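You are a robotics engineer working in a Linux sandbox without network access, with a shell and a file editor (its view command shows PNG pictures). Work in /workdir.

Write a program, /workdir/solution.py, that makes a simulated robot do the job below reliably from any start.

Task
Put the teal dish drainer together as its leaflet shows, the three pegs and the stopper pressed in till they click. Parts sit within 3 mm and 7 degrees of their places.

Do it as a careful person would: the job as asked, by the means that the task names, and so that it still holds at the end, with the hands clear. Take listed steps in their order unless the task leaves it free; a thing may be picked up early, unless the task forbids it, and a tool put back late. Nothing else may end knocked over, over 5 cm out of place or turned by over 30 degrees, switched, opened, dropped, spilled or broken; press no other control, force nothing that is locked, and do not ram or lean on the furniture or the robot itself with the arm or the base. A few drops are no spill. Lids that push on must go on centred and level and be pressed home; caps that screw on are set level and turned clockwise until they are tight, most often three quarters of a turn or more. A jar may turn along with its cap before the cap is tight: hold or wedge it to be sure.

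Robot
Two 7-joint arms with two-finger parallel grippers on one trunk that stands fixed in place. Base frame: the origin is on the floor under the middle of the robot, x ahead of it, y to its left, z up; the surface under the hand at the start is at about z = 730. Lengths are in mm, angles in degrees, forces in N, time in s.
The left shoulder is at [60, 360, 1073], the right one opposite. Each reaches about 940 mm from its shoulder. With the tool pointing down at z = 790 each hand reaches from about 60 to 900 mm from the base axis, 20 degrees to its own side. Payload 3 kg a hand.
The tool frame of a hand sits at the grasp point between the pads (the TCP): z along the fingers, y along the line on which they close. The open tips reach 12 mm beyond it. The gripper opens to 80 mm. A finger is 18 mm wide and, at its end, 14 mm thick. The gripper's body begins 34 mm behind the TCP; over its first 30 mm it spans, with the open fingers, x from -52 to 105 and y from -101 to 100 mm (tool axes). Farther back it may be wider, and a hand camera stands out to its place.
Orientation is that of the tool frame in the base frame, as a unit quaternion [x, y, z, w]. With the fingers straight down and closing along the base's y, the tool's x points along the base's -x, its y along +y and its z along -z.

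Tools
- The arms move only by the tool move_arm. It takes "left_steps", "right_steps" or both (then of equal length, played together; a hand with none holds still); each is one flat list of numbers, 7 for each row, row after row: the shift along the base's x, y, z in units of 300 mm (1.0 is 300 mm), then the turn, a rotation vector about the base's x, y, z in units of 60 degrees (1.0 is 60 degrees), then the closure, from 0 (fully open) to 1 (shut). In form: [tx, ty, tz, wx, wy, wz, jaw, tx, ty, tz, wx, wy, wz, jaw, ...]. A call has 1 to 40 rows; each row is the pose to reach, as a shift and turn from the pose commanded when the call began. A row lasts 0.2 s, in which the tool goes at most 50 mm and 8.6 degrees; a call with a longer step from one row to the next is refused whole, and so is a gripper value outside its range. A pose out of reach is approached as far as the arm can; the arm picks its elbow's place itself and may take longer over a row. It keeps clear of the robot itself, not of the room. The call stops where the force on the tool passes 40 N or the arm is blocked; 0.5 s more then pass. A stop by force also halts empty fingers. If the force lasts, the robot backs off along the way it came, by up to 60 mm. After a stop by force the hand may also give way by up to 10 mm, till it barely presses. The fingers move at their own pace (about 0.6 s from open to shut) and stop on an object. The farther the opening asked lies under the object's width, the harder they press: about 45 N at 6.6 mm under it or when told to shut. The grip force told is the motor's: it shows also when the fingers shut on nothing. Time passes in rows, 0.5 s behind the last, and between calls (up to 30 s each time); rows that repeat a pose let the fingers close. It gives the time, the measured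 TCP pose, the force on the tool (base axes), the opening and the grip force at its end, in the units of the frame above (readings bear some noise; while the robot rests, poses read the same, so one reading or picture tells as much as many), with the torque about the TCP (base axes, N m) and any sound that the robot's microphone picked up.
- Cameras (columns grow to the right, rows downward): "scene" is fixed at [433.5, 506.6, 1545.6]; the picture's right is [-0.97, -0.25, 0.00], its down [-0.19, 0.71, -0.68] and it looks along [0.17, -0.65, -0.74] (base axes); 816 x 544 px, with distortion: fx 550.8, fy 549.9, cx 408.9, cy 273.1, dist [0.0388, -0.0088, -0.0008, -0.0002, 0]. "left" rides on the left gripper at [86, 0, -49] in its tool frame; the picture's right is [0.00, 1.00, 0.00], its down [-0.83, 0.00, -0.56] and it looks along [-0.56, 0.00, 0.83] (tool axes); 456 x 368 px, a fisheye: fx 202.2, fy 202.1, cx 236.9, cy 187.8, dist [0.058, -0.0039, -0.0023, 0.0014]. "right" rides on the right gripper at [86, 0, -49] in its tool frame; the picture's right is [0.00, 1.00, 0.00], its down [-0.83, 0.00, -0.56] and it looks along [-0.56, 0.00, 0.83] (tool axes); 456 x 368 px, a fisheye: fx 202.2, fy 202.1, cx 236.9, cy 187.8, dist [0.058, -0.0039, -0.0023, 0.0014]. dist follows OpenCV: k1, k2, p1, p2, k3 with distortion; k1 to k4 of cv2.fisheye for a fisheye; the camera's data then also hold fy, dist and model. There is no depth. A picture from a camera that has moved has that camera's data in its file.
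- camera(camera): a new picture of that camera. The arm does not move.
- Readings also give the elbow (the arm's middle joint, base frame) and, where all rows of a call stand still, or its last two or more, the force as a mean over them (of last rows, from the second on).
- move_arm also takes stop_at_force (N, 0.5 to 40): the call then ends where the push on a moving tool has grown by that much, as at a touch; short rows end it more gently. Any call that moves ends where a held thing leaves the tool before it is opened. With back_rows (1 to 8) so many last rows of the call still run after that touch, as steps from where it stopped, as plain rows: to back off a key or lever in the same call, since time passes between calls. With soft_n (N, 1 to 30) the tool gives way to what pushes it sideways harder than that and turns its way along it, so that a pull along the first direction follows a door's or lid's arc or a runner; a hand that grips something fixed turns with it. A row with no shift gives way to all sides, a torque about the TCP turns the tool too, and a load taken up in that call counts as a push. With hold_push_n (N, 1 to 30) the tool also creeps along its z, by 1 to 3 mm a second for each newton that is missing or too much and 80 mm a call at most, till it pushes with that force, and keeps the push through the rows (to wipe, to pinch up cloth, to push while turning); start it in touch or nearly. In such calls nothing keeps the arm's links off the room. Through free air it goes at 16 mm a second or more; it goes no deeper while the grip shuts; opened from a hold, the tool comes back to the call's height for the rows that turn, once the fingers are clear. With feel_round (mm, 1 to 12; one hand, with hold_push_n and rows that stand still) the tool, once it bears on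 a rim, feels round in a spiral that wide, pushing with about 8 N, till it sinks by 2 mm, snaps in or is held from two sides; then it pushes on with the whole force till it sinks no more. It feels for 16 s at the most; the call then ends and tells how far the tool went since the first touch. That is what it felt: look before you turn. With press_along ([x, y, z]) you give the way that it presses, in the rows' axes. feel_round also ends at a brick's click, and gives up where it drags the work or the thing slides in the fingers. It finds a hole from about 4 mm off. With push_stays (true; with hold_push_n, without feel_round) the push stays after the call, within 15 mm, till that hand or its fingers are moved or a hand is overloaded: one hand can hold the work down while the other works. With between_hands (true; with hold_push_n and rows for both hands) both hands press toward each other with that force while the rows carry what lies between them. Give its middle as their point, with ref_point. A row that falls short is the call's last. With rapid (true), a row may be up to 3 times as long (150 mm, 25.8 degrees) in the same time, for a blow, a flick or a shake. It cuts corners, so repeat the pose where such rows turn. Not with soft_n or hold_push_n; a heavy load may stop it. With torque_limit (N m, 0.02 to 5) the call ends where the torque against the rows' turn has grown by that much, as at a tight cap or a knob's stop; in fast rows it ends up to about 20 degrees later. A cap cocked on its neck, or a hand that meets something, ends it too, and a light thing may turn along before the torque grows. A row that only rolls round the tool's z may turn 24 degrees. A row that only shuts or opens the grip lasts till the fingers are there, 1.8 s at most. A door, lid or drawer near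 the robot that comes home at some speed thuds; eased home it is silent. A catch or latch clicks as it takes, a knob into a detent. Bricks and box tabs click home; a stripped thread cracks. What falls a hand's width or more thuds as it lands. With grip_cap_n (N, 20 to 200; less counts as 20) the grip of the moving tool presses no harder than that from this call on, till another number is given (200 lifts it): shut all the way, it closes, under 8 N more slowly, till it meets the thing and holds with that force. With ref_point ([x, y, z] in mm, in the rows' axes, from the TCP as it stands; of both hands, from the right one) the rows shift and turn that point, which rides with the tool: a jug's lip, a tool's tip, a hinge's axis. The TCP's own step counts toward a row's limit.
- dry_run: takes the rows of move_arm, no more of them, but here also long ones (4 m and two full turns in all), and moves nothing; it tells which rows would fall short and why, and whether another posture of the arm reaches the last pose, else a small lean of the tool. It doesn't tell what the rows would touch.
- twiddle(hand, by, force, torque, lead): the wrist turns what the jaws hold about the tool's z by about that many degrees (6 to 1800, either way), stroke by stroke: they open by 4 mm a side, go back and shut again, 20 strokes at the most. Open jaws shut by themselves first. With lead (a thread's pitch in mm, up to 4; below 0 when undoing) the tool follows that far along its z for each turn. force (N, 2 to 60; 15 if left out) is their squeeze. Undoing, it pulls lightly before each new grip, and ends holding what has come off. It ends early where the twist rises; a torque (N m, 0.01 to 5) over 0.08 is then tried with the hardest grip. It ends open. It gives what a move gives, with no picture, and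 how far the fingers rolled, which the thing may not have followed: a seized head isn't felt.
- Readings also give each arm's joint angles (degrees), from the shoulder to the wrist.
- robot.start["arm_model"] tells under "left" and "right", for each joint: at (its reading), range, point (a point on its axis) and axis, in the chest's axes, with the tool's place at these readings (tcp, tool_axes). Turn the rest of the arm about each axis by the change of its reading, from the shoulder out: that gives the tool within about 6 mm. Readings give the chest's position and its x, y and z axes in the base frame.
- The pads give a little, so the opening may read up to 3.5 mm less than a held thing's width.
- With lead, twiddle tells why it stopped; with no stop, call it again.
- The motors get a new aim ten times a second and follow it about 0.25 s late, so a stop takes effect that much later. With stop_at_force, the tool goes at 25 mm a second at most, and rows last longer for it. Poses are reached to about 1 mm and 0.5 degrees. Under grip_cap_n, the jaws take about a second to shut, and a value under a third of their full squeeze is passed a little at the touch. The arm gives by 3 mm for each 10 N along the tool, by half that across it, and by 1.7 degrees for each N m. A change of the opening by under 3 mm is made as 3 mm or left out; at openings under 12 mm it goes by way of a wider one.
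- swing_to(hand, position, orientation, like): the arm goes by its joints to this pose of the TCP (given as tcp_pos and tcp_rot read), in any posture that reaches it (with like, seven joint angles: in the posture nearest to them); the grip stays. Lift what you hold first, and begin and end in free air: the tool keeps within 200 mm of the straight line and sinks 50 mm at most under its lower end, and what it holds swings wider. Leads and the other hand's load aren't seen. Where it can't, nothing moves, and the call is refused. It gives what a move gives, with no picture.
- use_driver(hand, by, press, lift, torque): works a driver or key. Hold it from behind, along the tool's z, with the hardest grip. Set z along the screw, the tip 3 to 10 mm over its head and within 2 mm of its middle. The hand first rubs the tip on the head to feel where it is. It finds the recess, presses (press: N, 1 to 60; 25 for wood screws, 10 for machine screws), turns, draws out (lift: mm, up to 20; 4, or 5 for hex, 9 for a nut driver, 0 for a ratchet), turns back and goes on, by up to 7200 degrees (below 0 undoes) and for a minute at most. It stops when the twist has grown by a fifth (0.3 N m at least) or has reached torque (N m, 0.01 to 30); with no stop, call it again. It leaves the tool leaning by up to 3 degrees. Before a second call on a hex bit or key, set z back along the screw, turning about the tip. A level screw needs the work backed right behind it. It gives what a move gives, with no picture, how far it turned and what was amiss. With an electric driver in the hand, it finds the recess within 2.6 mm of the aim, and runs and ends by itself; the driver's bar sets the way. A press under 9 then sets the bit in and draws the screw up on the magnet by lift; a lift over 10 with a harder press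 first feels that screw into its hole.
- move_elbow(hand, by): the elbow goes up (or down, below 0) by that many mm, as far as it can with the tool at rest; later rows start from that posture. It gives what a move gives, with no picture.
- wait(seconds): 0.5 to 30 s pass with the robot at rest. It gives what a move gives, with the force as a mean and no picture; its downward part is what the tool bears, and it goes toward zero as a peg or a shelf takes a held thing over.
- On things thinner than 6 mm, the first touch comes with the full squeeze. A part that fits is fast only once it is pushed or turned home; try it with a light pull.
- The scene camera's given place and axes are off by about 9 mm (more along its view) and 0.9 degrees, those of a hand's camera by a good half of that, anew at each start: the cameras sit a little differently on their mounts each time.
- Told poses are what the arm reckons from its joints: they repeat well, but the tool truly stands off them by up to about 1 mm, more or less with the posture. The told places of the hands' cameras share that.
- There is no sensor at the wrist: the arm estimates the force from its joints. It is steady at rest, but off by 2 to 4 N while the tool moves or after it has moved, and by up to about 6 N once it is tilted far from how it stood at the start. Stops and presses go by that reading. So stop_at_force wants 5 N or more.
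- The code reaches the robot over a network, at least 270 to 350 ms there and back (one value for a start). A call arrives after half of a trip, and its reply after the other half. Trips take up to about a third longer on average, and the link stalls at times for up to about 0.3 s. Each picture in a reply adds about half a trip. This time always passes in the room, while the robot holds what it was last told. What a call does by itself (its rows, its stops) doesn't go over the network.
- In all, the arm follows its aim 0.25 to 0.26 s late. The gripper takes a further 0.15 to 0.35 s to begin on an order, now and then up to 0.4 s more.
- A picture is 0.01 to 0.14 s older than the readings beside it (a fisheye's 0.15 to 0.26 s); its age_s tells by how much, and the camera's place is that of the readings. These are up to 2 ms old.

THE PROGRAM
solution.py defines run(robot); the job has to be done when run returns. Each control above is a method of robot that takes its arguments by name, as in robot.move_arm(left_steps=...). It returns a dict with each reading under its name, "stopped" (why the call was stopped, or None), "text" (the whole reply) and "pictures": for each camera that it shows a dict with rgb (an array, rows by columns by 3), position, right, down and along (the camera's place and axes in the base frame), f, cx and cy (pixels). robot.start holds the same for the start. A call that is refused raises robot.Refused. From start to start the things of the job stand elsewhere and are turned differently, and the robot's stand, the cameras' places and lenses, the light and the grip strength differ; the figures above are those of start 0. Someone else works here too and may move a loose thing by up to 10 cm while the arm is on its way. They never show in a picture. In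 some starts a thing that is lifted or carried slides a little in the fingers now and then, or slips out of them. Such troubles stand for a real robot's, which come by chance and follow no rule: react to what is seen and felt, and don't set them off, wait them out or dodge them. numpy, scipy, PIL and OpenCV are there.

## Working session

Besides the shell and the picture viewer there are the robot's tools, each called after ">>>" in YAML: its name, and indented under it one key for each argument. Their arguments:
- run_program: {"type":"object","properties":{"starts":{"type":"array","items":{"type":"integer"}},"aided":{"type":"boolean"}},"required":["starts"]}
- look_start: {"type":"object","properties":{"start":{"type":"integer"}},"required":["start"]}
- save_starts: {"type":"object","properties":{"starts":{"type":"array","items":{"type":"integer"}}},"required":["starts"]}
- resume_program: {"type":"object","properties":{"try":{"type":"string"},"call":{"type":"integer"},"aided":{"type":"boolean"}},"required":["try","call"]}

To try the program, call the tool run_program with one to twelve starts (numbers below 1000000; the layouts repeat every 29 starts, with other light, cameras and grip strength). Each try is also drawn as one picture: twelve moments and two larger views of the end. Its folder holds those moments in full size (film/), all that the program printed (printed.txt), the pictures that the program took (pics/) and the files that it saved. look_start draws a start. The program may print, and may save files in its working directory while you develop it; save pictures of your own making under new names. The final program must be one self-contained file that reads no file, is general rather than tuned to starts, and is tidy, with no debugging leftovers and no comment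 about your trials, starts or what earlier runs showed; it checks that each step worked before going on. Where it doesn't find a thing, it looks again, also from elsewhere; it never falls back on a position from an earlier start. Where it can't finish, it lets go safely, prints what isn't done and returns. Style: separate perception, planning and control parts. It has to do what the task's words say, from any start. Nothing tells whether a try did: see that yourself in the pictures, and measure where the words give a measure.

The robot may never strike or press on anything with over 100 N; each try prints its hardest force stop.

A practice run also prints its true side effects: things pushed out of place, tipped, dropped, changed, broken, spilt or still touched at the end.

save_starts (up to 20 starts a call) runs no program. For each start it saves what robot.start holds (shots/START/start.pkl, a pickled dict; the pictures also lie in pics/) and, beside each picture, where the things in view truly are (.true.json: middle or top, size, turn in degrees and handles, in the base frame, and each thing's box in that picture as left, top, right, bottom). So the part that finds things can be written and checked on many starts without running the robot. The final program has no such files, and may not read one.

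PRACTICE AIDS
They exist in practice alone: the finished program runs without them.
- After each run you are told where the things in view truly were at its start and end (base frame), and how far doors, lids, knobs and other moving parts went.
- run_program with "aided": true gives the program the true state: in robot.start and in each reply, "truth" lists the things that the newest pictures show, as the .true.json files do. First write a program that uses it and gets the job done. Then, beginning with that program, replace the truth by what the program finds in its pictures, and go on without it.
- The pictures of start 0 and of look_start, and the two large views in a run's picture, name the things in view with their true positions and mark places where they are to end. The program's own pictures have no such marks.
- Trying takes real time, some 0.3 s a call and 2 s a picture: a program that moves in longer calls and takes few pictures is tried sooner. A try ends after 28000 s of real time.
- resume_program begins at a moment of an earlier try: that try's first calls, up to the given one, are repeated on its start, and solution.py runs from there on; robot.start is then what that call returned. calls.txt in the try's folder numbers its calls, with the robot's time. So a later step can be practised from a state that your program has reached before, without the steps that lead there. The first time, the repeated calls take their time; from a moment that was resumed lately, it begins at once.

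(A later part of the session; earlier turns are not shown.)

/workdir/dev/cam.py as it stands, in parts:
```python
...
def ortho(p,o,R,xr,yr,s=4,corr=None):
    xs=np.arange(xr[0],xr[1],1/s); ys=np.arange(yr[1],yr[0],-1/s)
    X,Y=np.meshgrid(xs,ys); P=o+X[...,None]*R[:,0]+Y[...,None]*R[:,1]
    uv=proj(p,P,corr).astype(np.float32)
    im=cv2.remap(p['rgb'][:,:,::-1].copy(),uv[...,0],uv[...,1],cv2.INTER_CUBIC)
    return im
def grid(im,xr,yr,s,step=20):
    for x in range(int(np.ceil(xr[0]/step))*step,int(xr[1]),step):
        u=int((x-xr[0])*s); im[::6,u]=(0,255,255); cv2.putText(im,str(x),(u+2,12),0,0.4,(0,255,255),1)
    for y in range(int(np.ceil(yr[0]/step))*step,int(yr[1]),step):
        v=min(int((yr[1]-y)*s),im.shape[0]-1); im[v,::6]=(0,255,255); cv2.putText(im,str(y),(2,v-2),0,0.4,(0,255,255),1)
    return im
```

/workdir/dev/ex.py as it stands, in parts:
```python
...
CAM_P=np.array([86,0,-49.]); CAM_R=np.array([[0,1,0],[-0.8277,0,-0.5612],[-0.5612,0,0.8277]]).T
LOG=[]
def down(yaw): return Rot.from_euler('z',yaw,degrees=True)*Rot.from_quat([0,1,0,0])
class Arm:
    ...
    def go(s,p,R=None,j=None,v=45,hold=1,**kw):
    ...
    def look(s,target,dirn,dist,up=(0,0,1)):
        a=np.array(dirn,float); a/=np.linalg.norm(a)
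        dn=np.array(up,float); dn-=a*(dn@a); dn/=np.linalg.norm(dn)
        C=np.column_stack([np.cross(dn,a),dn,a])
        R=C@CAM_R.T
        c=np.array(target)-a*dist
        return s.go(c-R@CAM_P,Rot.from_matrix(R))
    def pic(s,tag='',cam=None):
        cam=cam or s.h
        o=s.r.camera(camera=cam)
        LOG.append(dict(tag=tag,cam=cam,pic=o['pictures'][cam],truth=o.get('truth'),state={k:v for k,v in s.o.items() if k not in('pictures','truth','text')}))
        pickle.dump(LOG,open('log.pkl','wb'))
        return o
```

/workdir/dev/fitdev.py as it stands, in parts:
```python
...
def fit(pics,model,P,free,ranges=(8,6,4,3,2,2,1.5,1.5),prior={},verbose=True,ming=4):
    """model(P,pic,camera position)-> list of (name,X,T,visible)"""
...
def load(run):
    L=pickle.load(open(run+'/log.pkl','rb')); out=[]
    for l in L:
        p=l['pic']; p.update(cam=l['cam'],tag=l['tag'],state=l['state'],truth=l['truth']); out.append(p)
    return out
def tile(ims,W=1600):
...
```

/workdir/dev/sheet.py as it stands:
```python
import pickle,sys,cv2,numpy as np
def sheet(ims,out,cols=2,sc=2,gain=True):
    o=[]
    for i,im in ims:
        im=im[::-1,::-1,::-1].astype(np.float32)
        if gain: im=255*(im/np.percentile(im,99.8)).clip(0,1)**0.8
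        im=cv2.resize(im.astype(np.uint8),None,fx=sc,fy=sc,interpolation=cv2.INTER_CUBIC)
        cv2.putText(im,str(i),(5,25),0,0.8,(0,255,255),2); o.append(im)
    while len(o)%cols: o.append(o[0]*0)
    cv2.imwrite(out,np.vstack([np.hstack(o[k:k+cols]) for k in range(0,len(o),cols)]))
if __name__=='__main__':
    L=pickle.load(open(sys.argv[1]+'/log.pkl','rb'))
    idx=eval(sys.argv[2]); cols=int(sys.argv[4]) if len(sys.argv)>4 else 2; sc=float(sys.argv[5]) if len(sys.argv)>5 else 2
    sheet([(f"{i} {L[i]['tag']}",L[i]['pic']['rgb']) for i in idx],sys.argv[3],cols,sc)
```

View /workdir/v/a.png

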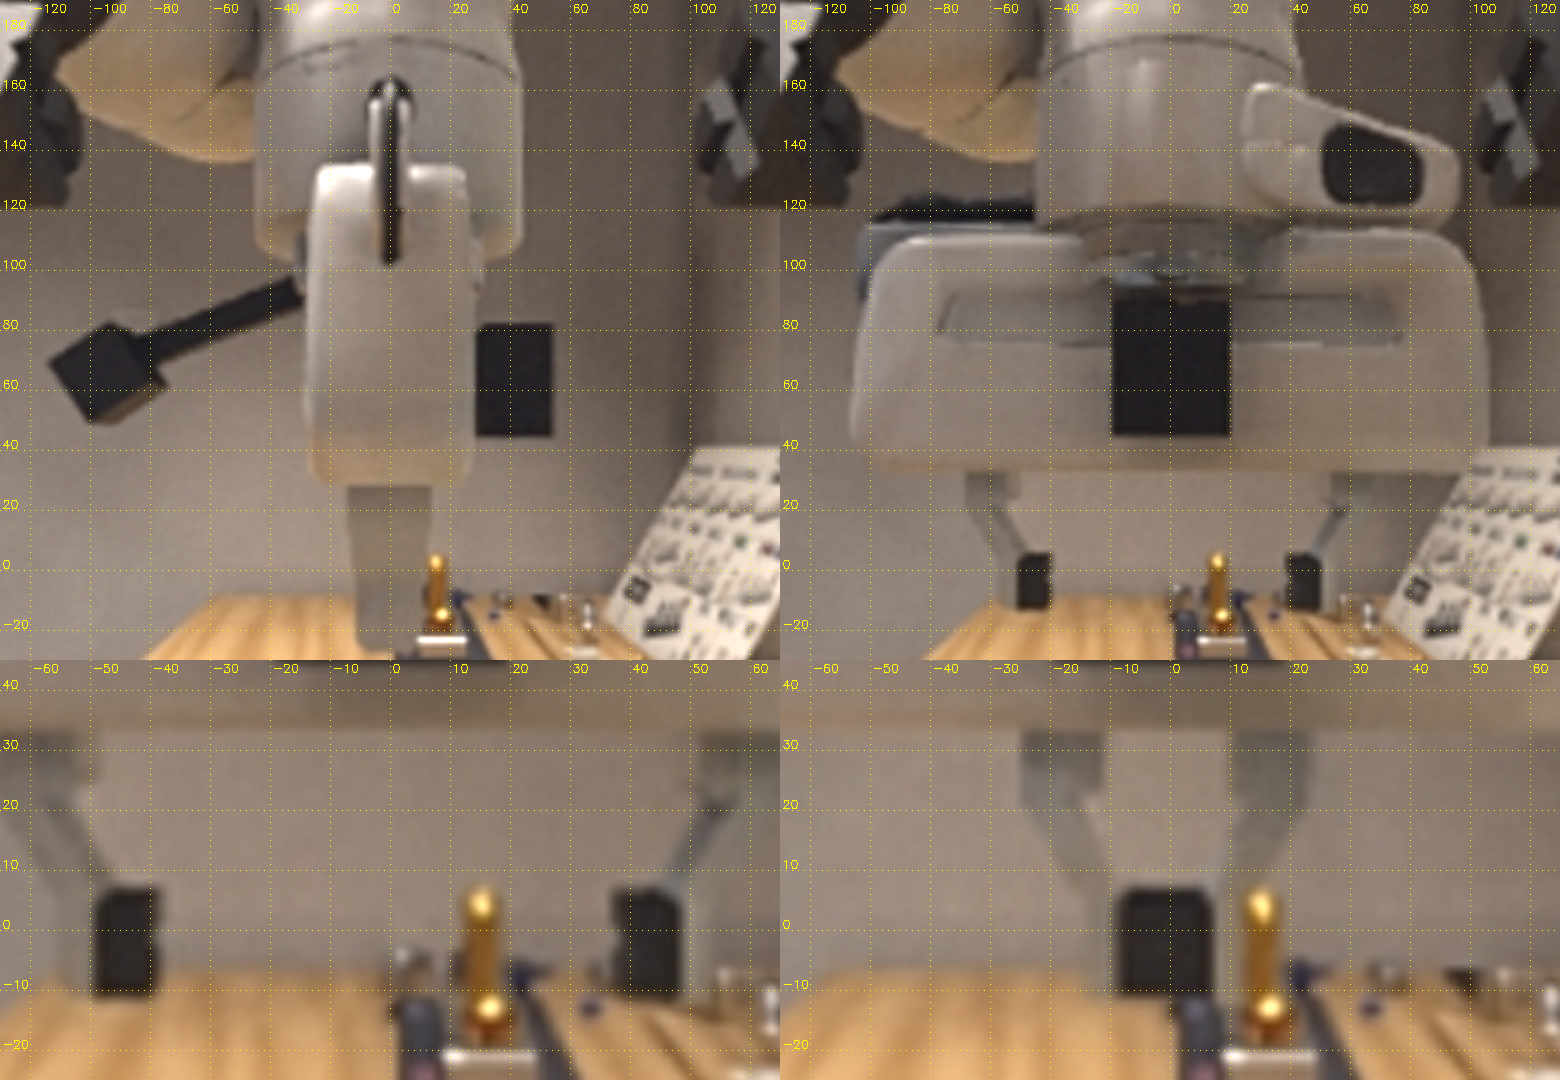

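```bash
cd /workdir
cat >> dev/ex.py <<'E'
def lean(yaw,ly=0,lx=0):
    return Rot.from_euler('z',yaw,degrees=True)*Rot.from_euler('yx',[-ly,lx],degrees=True)*Rot.from_quat([0,1,0,0])
def jaw(w): return 1-w/80
def exact(A,p,R=None):
    A.go(p,R,hold=2)
def truth(o,name): return [(t['centre'],t['yaw'],t['tilt']) for t in o['truth'] if t['name']==name]
E
cat > solution.py <<'E'
import sys; sys.path.insert(0,'/workdir/dev')
from ex import *
def run(robot):
    L=Arm(robot,'left'); R=Arm(robot,'right')
    L.go([450,400,1050])
    R.go([520,-200,950],down(0))
    for p,o in (([520,-154,900],(0,0,0)),([480,-154,860],(0,25,0)),([560,-154,860],(0,-25,0)),([500,-154,880],(70,15,0)),([500,-154,880],(-60,15,0))):
        R.go(p,lean(*o)); R.pic('base')
    R.go([520,-200,980],down(0))
    R.go([600,-400,1000],down(0))
    L.go([500,-50,950],down(0))
    for p,o in (([520,-124,900],(0,0,0)),([480,-124,860],(0,25,0)),([560,-124,860],(0,-25,0)),([500,-124,880],(-70,15,0)),([500,-104,880],(40,15,0))):
        L.go(p,lean(*o)); L.pic('base')
    L.go([550,300,1000],down(0))
    show=[560,-100,930]
    L.look([560,-100,900],[0,-1,-.15],200)
    for name,p,yaw,w in (('stopper',[718,-478,744],60,44),('peg',[730,-203,815],0,34),('part',[765,-402,825],89,20)):
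        p=np.array(p,float)
        R.go([*p[:2],920],down(yaw),jaw(w)); R.go(p+[0,0,30],hold=2); R.pic('pre'+name); R.go(p,hold=2); R.pic('at'+name)
        R.go(p,j=1,hold=6); R.pic('shut'+name)
        R.go(p+[0,0,30],v=10); R.go([*p[:2],930]); R.go(show,down(0),hold=2); R.pic('held'+name); L.pic('show'+name); LOG[-1]['other']=R.o
        R.go(show,down(90),hold=2); L.pic('show'+name); LOG[-1]['other']=R.o
        R.go([*p[:2],930],down(yaw)); R.go(p+[0,0,30],hold=2); R.go(p,v=5,stop_at_force=8); R.go(R.p,j=jaw(w),hold=5); R.go([*p[:2],920])
    L.go([550,300,1000],down(0))
    p=np.array([596,194,808.]); w=22; yaw=-71; name='div'
    R.go([560,-300,1000],down(0))
    R.look([560,100,880],[0,1,-.15],200)
    show=[560,100,930]
    L.go([*p[:2],920],down(yaw),jaw(w)); L.go(p+[0,0,30],hold=2); L.pic('pre'+name); L.go(p,hold=2); L.pic('at'+name)
    L.go(p,j=1,hold=6); L.pic('shut'+name)
    L.go(p+[0,0,30],v=10); L.go([*p[:2],930]); L.go(show,down(0),hold=2); L.pic('held'+name); R.pic('show'+name); LOG[-1]['other']=L.o
    L.go(show,down(-90),hold=2); R.pic('show'+name); LOG[-1]['other']=L.o
    L.go([*p[:2],930],down(yaw)); L.go(p+[0,0,30],hold=2); L.pic('holes'); L.go(p,v=5,stop_at_force=8); L.go(L.p,j=jaw(w),hold=5); L.go([*p[:2],920])
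E
```

```text
(no output)
```

>>> run_program:
  starts: [0]
  aided: true

```text
start 0: the program ran to its end; ended at 200 s after 107 calls; force stops 0; side effects: none; picture: runs/007_start0/film.png
truly, at the start (base frame, mm): drainer base middle [490.0, -154.0, 740.0], turned -55.0 degrees; bamboo rail middle [799.0, -100.0, 739.0], turned -84.0 degrees; bamboo rail middle [719.0, -16.0, 739.0], turned -112.0 degrees; plate divider middle [520.0, 169.0, 778.0], turned -71.0 degrees; plate divider middle [558.0, 182.0, 778.0], turned -71.0 degrees; plate divider middle [596.0, 194.0, 778.0], turned -71.0 degrees; plate divider middle [634.0, 207.0, 778.0], turned -71.0 degrees; plate divider middle [672.0, 220.0, 778.0], turned -71.0 degrees; cutlery cup middle [516.0, -424.0, 772.0], turned 114.0 degrees; cup partition middle [765.0, -402.0, 786.0], turned -91.0 degrees; brush pot middle [616.0, -432.0, 760.0], turned 104.0 degrees; glass peg middle [730.0, -203.0, 783.0], turned -88.0 degrees; glass peg middle [731.0, -248.0, 783.0], turned -88.0 degrees; glass peg middle [733.0, -293.0, 783.0], turned -88.0 degrees; drain stopper middle [718.0, -478.0, 739.0], turned 29.0 degrees; divider block middle [596.0, 194.0, 741.0], turned -71.0 degrees
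truly, at the end (base frame, mm): drainer base middle [490.0, -154.0, 740.0], turned -55.0 degrees; bamboo rail middle [799.0, -100.0, 739.0], turned -84.0 degrees; bamboo rail middle [719.0, -16.0, 739.0], turned -112.0 degrees; plate divider middle [520.0, 169.0, 778.0], turned -71.0 degrees; plate divider middle [558.0, 182.0, 778.0], turned -71.0 degrees; plate divider middle [596.0, 194.0, 778.0], turned -71.0 degrees; plate divider middle [634.0, 207.0, 778.0], turned -71.0 degrees; plate divider middle [672.0, 220.0, 778.0], turned -71.0 degrees; cutlery cup middle [516.0, -424.0, 772.0], turned 114.0 degrees; cup partition middle [765.0, -402.0, 786.0], turned -91.0 degrees; glass peg middle [776.0, -202.0, 748.0], turned -90.0 degrees; glass peg middle [731.0, -248.0, 783.0], turned -88.0 degrees; glass peg middle [733.0, -293.0, 783.0], turned -88.0 degrees; drain stopper middle [718.0, -479.0, 739.0], turned 27.0 degrees; divider block middle [596.0, 194.0, 741.0], turned -71.0 degrees; peg block middle [731.0, -248.0, 740.0], turned -88.0 degrees
ight to [ 765. -402.  855.] got [ 764.2 -401.6  854.8] F [0.5, 0.8, 1.1] w 20.4 0.0 None {}
right to [ 765. -402.  825.] got [ 764.4 -401.8  824.9] F [0.2, 1.6, 0.9] w 20.4 0.0 None {}
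right to [ 765. -402.  825.] got [ 764.4 -401.7  825.1] F [0.3, 1.7, 0.9] w 2.3 45.3 None {}
right to [ 765. -402.  855.] got [ 764.3 -401.8  854.5] F [0.8, -0.6, 0.4] w 2.3 45.2 None {}
right to [ 765. -402.  930.] got [ 763.9 -401.7  929.3] F [0.5, 0.1, 1.6] w 2.3 45.1 None {}
right to [ 560 -100  930] got [ 558.7 -100.2  929.6] F [1.6, -2.7, -0.7] w 2.3 45.0 None {}
right to [ 560 -100  930] got [559.  -99.8 929.8] F [0.6, 0.8, 0.7] w 2.3 45.4 None {}
right to [ 765. -402.  930.] got [ 764.2 -401.6  929.6] F [1.5, -0.6, -0.1] w 2.3 45.2 None {}
right to [ 765. -402.  855.] got [ 763.8 -401.9  854.8] F [-0.1, -0.3, -0.7] w 2.3 45.0 None {}
right to [ 765. -402.  825.] got [ 764.3 -401.7  825.3] F [-0.2, 2.2, 1.6] w 2.3 45.0 None {}
right to [ 765. -402.  825.] got [ 764.3 -401.7  825.2] F [-0.3, 2.3, 1.8] w 20.4 0.1 None {}
right to [ 765. -402.  920.] got [ 764.2 -401.8  919.6] F [0.0, 0.0, 0.7] w 20.4 0.1 None {}
left to [ 550  300 1000] got [549.9 300.  999.9] F [1.3, -0.6, 0.2] w 80.0 0.1 None {}
right to [ 560 -300 1000] got [ 559.5 -299.7  999.4] F [0.1, -0.1, 0.4] w 20.4 0.1 None {}
right to [560.   -3.5 939.7] got [559.1  -3.4 939.8] F [0.6, 1.8, -1.1] w 20.4 0.2 None {}
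left to [596. 194. 920.] got [595.5 193.8 919.8] F [0.5, 0.9, 0.2] w 21.7 0.0 None {}
left to [596. 194. 838.] got [596.  194.  837.9] F [2.2, -0.3, 1.7] w 21.7 0.1 None {}
left to [596. 194. 808.] got [595.6 194.  807.9] F [2.8, 1.2, 2.5] w 21.7 0.0 None {}
left to [596. 194. 808.] got [595.6 194.  807.9] F [2.9, 1.3, 2.5] w 5.5 44.8 None {}
left to [596. 194. 838.] got [595.6 193.8 838.5] F [2.3, 1.0, 0.7] w 5.5 44.7 None {}
left to [596. 194. 930.] got [595.7 193.8 930. ] F [1.9, 0.2, -1.0] w 5.5 44.9 None {}
left to [560 100 930] got [559.5 100.1 929.7] F [3.3, 1.7, 1.3] w 5.5 45.1 None {}
left to [560 100 930] got [559.6 100.2 929.9] F [3.2, 0.1, 1.1] w 5.5 45.0 None {}
left to [596. 194. 930.] got [596.  194.4 929.9] F [1.5, 1.6, -0.4] w 5.5 44.3 None {}
left to [596. 194. 838.] got [596.2 193.7 838.1] F [2.4, 1.3, 0.3] w 5.5 44.8 None {}
left to [596. 194. 808.] got [595.9 193.4 808.1] F [1.3, 0.2, 1.6] w 5.5 44.6 None {}
left to [596. 194. 808.] got [595.9 193.5 808.1] F [1.2, 0.1, 1.9] w 22.4 0.1 None {}
left to [596. 194. 920.] got [595.4 193.8 920.1] F [2.3, 0.7, 0.9] w 22.4 0.0 None {}
```

```bash
cd /workdir; sed -n 16,44p runs/007_start0/printed.txt | cut -c1-170; python3 -c "
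import pickle
L=pickle.load(open('runs/007_start0/log.pkl','rb')); print([(i,l['tag']) for i,l in enumerate(L)][10:])"; python3 dev/sheet.py runs/007_start0 '[12,13,14,18,19,20,25,26,27,31,32,33]' v/b.png 4 1.1
```

```text
left to [ 550  300 1000] got [549.7 300.3 999.8] F [3.3, 0.9, -0.2] w 80.0 0.1 None {}
left to [560.    3.5 959.7] got [559.9   3.5 959.6] F [-0.3, 0.9, -1.5] w 80.0 0.0 None {}
right to [ 718. -478.  920.] got [ 717.8 -478.4  919.2] F [1.3, 1.5, -0.1] w 43.9 0.0 None {}
right to [ 718. -478.  774.] got [ 717.8 -478.6  774. ] F [0.0, 0.9, 0.4] w 43.9 0.1 None {}
right to [ 718. -478.  744.] got [ 719.3 -477.8  751.8] F [1.2, -0.9, 17.5] w 43.9 0.0 None {}
right to [ 718. -478.  744.] got [ 718.5 -478.1  749.7] F [2.2, 0.8, 26.5] w 21.6 44.9 None {}
right to [ 718. -478.  774.] got [ 715.9 -477.9  759.8] F [0.2, 0.5, 0.6] w 21.6 44.7 None {}
right to [ 718. -478.  930.] got [ 717.8 -477.9  930.9] F [0.8, -0.2, 1.4] w 21.6 44.7 None {}
right to [ 560 -100  930] got [ 560.6 -101.   930.1] F [0.4, -3.4, -1.0] w 21.6 45.0 None {}
right to [ 560 -100  930] got [ 560.5 -100.3  930. ] F [0.2, 0.5, -0.7] w 21.6 44.7 None {}
right to [ 718. -478.  930.] got [ 718.3 -479.1  930.5] F [0.9, 0.7, 1.3] w 21.4 44.7 None {}
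right to [ 718. -478.  774.] got [ 717.9 -478.7  774.8] F [1.4, 0.0, 0.2] w 21.4 44.4 None {}
right to [ 718. -478.  744.] got [ 718.  -478.2  754.8] F [-0.2, -0.1, 3.5] w 21.4 44.9 stopped in row 7 (right hand): the force on the tool changed by as much as was ask
right to [ 718.  -478.2  754.8] got [ 717.9 -478.2  755.1] F [0.5, 0.7, 3.6] w 44.5 0.1 None {}
right to [ 718. -478.  920.] got [ 718.1 -478.1  919.6] F [1.0, 1.1, 1.0] w 44.5 0.0 None {}
right to [ 730. -203.  920.] got [ 729.8 -202.8  919.3] F [-0.7, 0.7, 1.0] w 34.5 0.1 None {}
right to [ 730. -203.  845.] got [ 730.5 -203.4  844.5] F [-0.1, 0.0, 0.7] w 34.5 0.0 None {}
right to [ 730. -203.  815.] got [ 729.8 -203.   814.8] F [1.1, 0.5, 0.2] w 34.5 0.0 None {}
right to [ 730. -203.  815.] got [ 729.8 -203.   815. ] F [1.1, 0.4, 0.3] w 13.1 45.0 None {}
right to [ 730. -203.  845.] got [ 730.3 -203.9  844.9] F [1.3, -0.3, 0.7] w 13.1 44.7 None {}
right to [ 730. -203.  930.] got [ 730.3 -203.5  929.8] F [-0.5, 0.5, 0.5] w 12.3 44.8 None {}
right to [ 560 -100  930] got [ 559.6 -101.1  929.1] F [2.0, -2.1, 0.5] w 12.3 45.1 None {}
right to [ 560 -100  930] got [559.8 -99.8 929.5] F [1.3, 1.1, 0.3] w 12.3 44.8 None {}
right to [ 730. -203.  930.] got [ 730.3 -203.6  929.7] F [1.3, 0.8, 0.9] w 12.3 45.3 None {}
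right to [ 730. -203.  845.] got [ 730.1 -203.5  844. ] F [0.5, 0.2, 0.1] w 12.3 45.0 None {}
right to [ 730. -203.  815.] got [ 730.9 -203.5  844. ] F [0.4, 1.1, 1.5] w 12.3 44.7 stopped in row 3 (right hand): the force on the tool changed by as much as was asked
right to [ 730.9 -203.5  844. ] got [ 731.  -203.5  844. ] F [0.6, 1.1, 1.0] w 34.5 0.0 None {}
right to [ 730. -203.  920.] got [ 729.2 -202.8  919.7] F [0.8, 0.0, 1.0] w 34.5 0.0 None {}
right to [ 765. -402.  920.] got [ 764.6 -401.8  920.1] F [-0.2, 0.1, 0.2] w 20.4 0.1 None {}
[(10, 'prestopper'), (11, 'atstopper'), (12, 'shutstopper'), (13, 'heldstopper'), (14, 'showstopper'), (15, 'showstopper'), (16, 'prepeg'), (17, 'atpeg'), (18, 'shutpeg'), (19, 'heldpeg'), (20, 'showpeg'), (21, 'showpeg'), (22, 'prepart'), (23, 'atpart'), (24, 'shutpart'), (25, 'heldpart'), (26, 'showpart'), (27, 'showpart'), (28, 'prediv'), (29, 'atdiv'), (30, 'shutdiv'), (31, 'helddiv'), (32, 'showdiv'), (33, 'showdiv'), (34, 'holes')]
```

View /workdir/v/b.png

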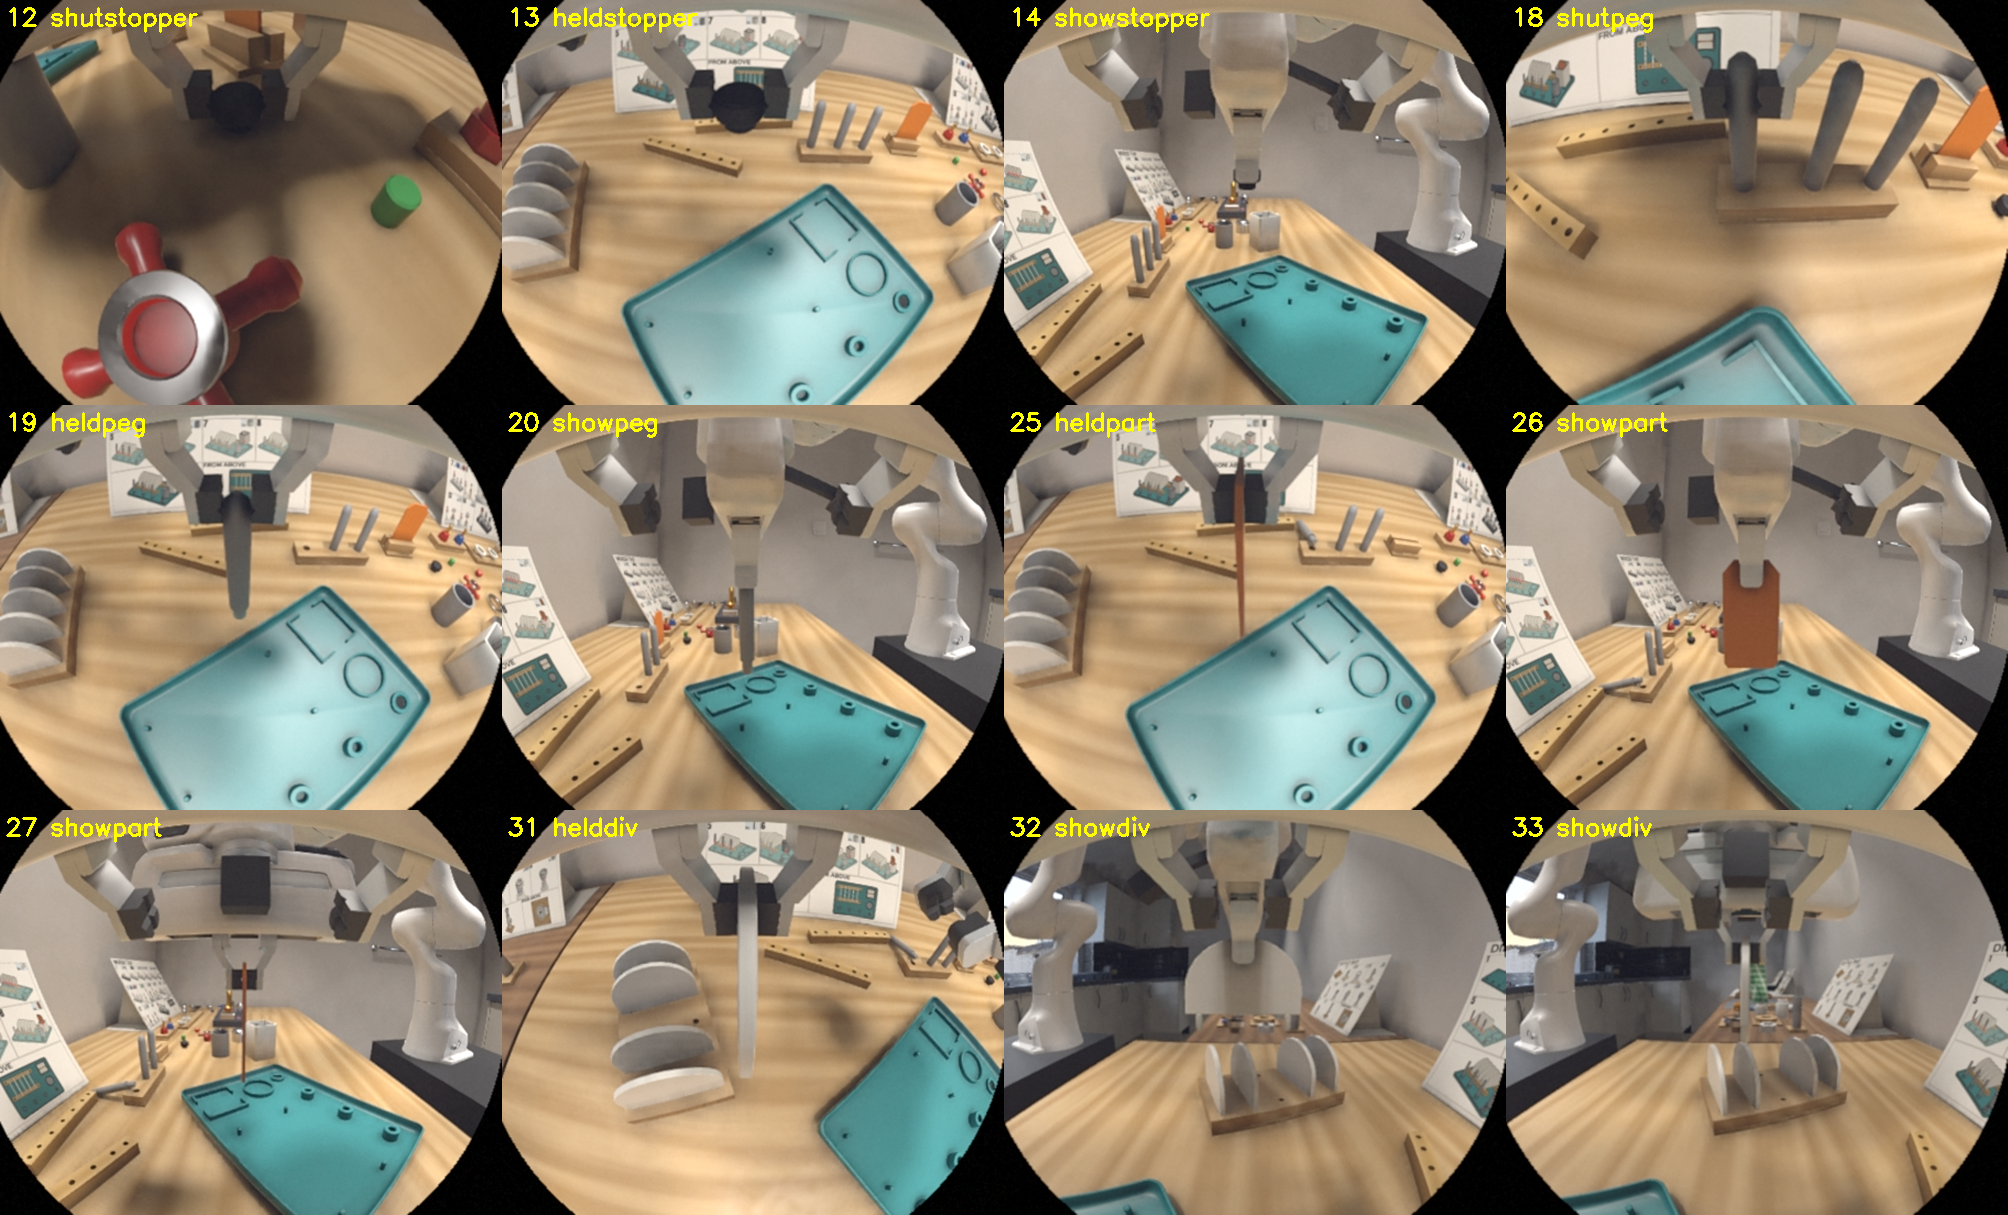

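```bash
cd /workdir; cat > /tmp/g3.py <<'E'
import sys; sys.path.insert(0,'dev')
from gbase import *
pics=load('runs/007_start0'); L=pickle.load(open('runs/007_start0/log.pkl','rb'))
P=pickle.load(open('/tmp/P2.pkl','rb'))
cams=[c+str(i) for c in('left','right') for i in range(6)]
for k in cams: P[k]=0
P.update(x=490,y=-154,yaw=-55,detail=0)
prior={k:(0,5 if int(k[-1])<3 else .5) for k in cams}
B=pics[:10]
P=fit(B,base_model,P,['x','y','yaw']+cams,ranges=(14,10,8,5,3,2),prior=prior); P['detail']=1
P=fit(B,base_model,P,['x','y','yaw']+cams,ranges=(2,1.5),prior=prior)
pickle.dump({k:v for k,v in P.items() if k[0]!='_'},open('/tmp/P0.pkl','wb'))
ims=[]
for i,xr,yr,s in ((14,(-25,25),(-35,15),8),(20,(-20,20),(-105,15),6),(21,(-20,20),(-105,15),6),(26,(-35,35),(-100,20),6),(32,(-60,60),(-85,20),6)):
    o=L[i]['other']; h='left' if pics[i]['cam']=='right' else 'right'
    R=np.array([[1,0,0],[0,0,1],[0,-1,0.]]).T
    im=ortho(pics[i],np.array(o[h+'_tcp_pos']),R,xr,yr,s,P['_cor'](P,pics[i])); ims.append(grid(np.clip(im*1.5,0,255).astype(np.uint8),xr,yr,s,10))
cv2.imwrite('v/a.png',tile(ims,2040))
E
time python3 /tmp/g3.py
```

```text
n 858 med 0.223
x=490.02±0.07, y=-152.96±0.09, yaw=-55.28±0.05, left0=-0.41±0.33, left1=4.26±0.22, left2=4.11±0.11, left3=0.43±0.05, left4=0.64±0.07, left5=-0.37±0.04, right0=-3.31±0.36, right1=-3.78±0.20, right2=2.36±0.10, right3=-0.50±0.05, right4=0.72±0.07, right5=-0.35±0.04
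n 3308 med 0.219
x=489.63±0.03, y=-152.93±0.03, yaw=-55.11±0.03, left0=0.94±0.12, left1=4.15±0.09, left2=3.97±0.06, left3=0.49±0.02, left4=0.49±0.03, left5=-0.52±0.03, right0=-3.06±0.11, right1=-3.47±0.09, right2=2.02±0.05, right3=-0.36±0.02, right4=0.76±0.03, right5=-0.45±0.03
real	0m7.450s
user	0m9.910s
sys	0m0.316s
```

View /workdir/v/a.png

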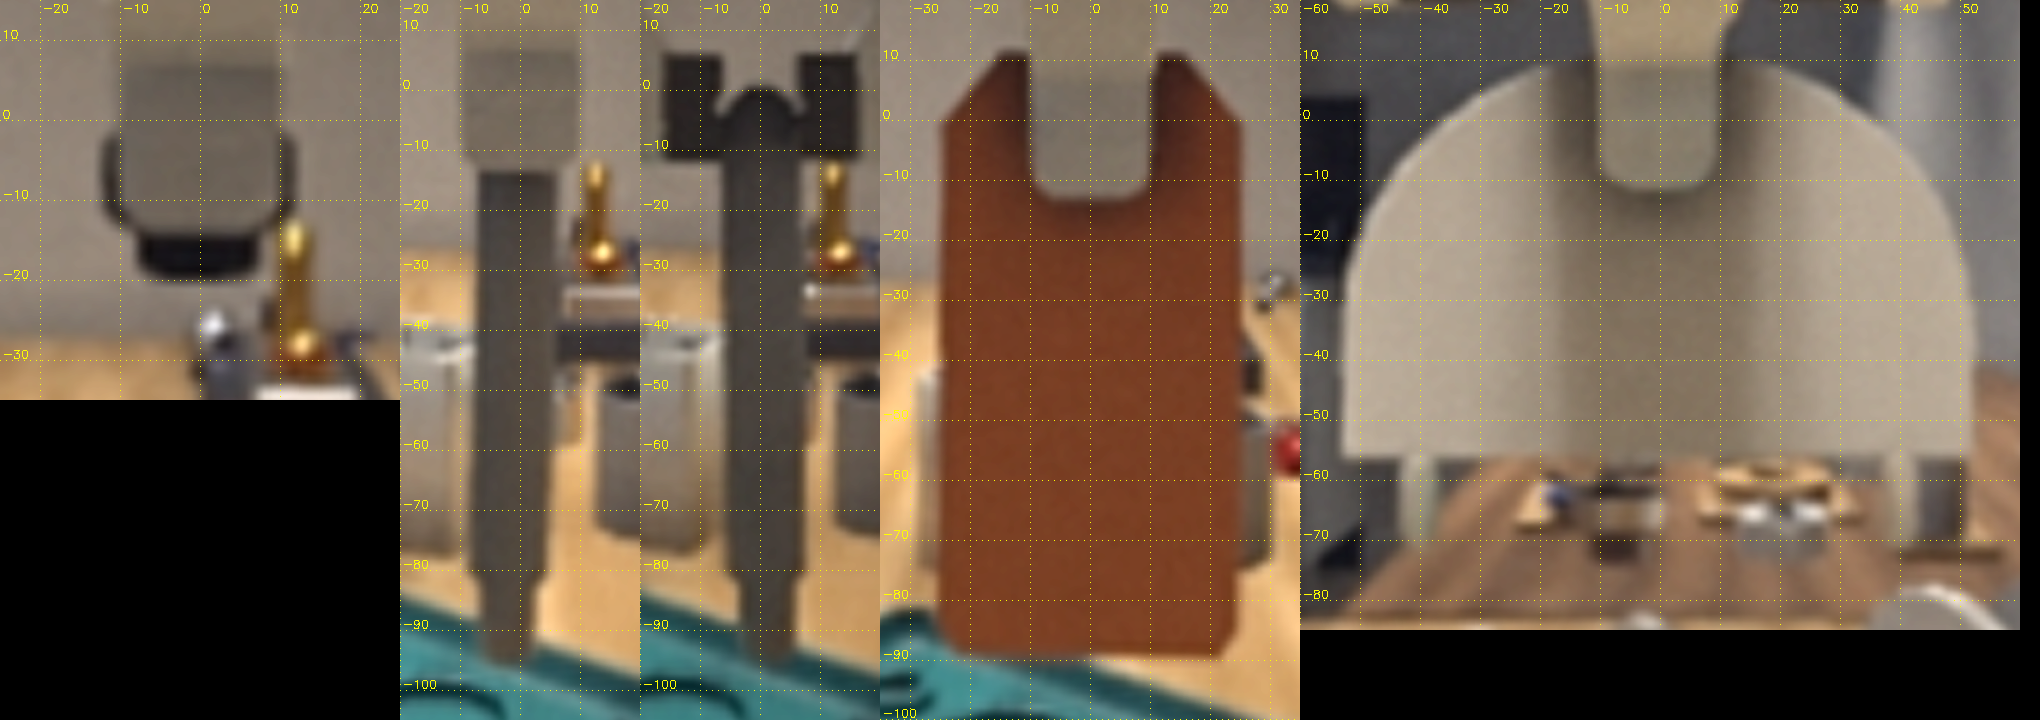

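```bash
cd /workdir
cat > solution.py <<'E'
import sys; sys.path.insert(0,'/workdir/dev')
import ex, io, contextlib
from ex import *
def run(robot):
  t0=time.time()
  with contextlib.redirect_stdout(open('moves.txt','w')):
    L=Arm(robot,'left'); R=Arm(robot,'right')
    b=np.array(truth(robot.start,'drainer base')[0][0])
    L.go([450,430,1050],down(0))
    for A,s in ((R,-1),(L,1)):
        for p in ([520,s*180,970],[600,s*400,970],[770,s*330,960],[780,s*70,950]):
            A.go(p,down(0)); A.pic('over')
        A.go([b[0],b[1],950])
        for yaw,ly,d in ((s*65,10,220),(0,25,260),(0,-20,200),(-s*75,10,220),(-s*150,0,220)):
            Q=lean(yaw,ly); M=Q.as_matrix(); c=b-d*(M@CAM_R[:,2]); p=c-M@CAM_P; p[2]=max(p[2],875)
            A.go(p,Q); A.pic('base')
        A.go([b[0],b[1],980],down(-s*70)); A.go([450,s*430,1050],down(0))
    L.pic('scene','scene')
    rows=[0,-1,-0.8,0,0,0,0, 1.5,-1.3,-1,0,0,0,0]
    print(robot.dry_run(left_steps=rows)); print(robot.dry_run(left_steps=[0.1,0,0,0,0,0,0])); print(robot.dry_run(left_steps=[0,0,0,0,0,2.5,0]))
  print(time.time()-t0)
E
```

```text
(no output)
```

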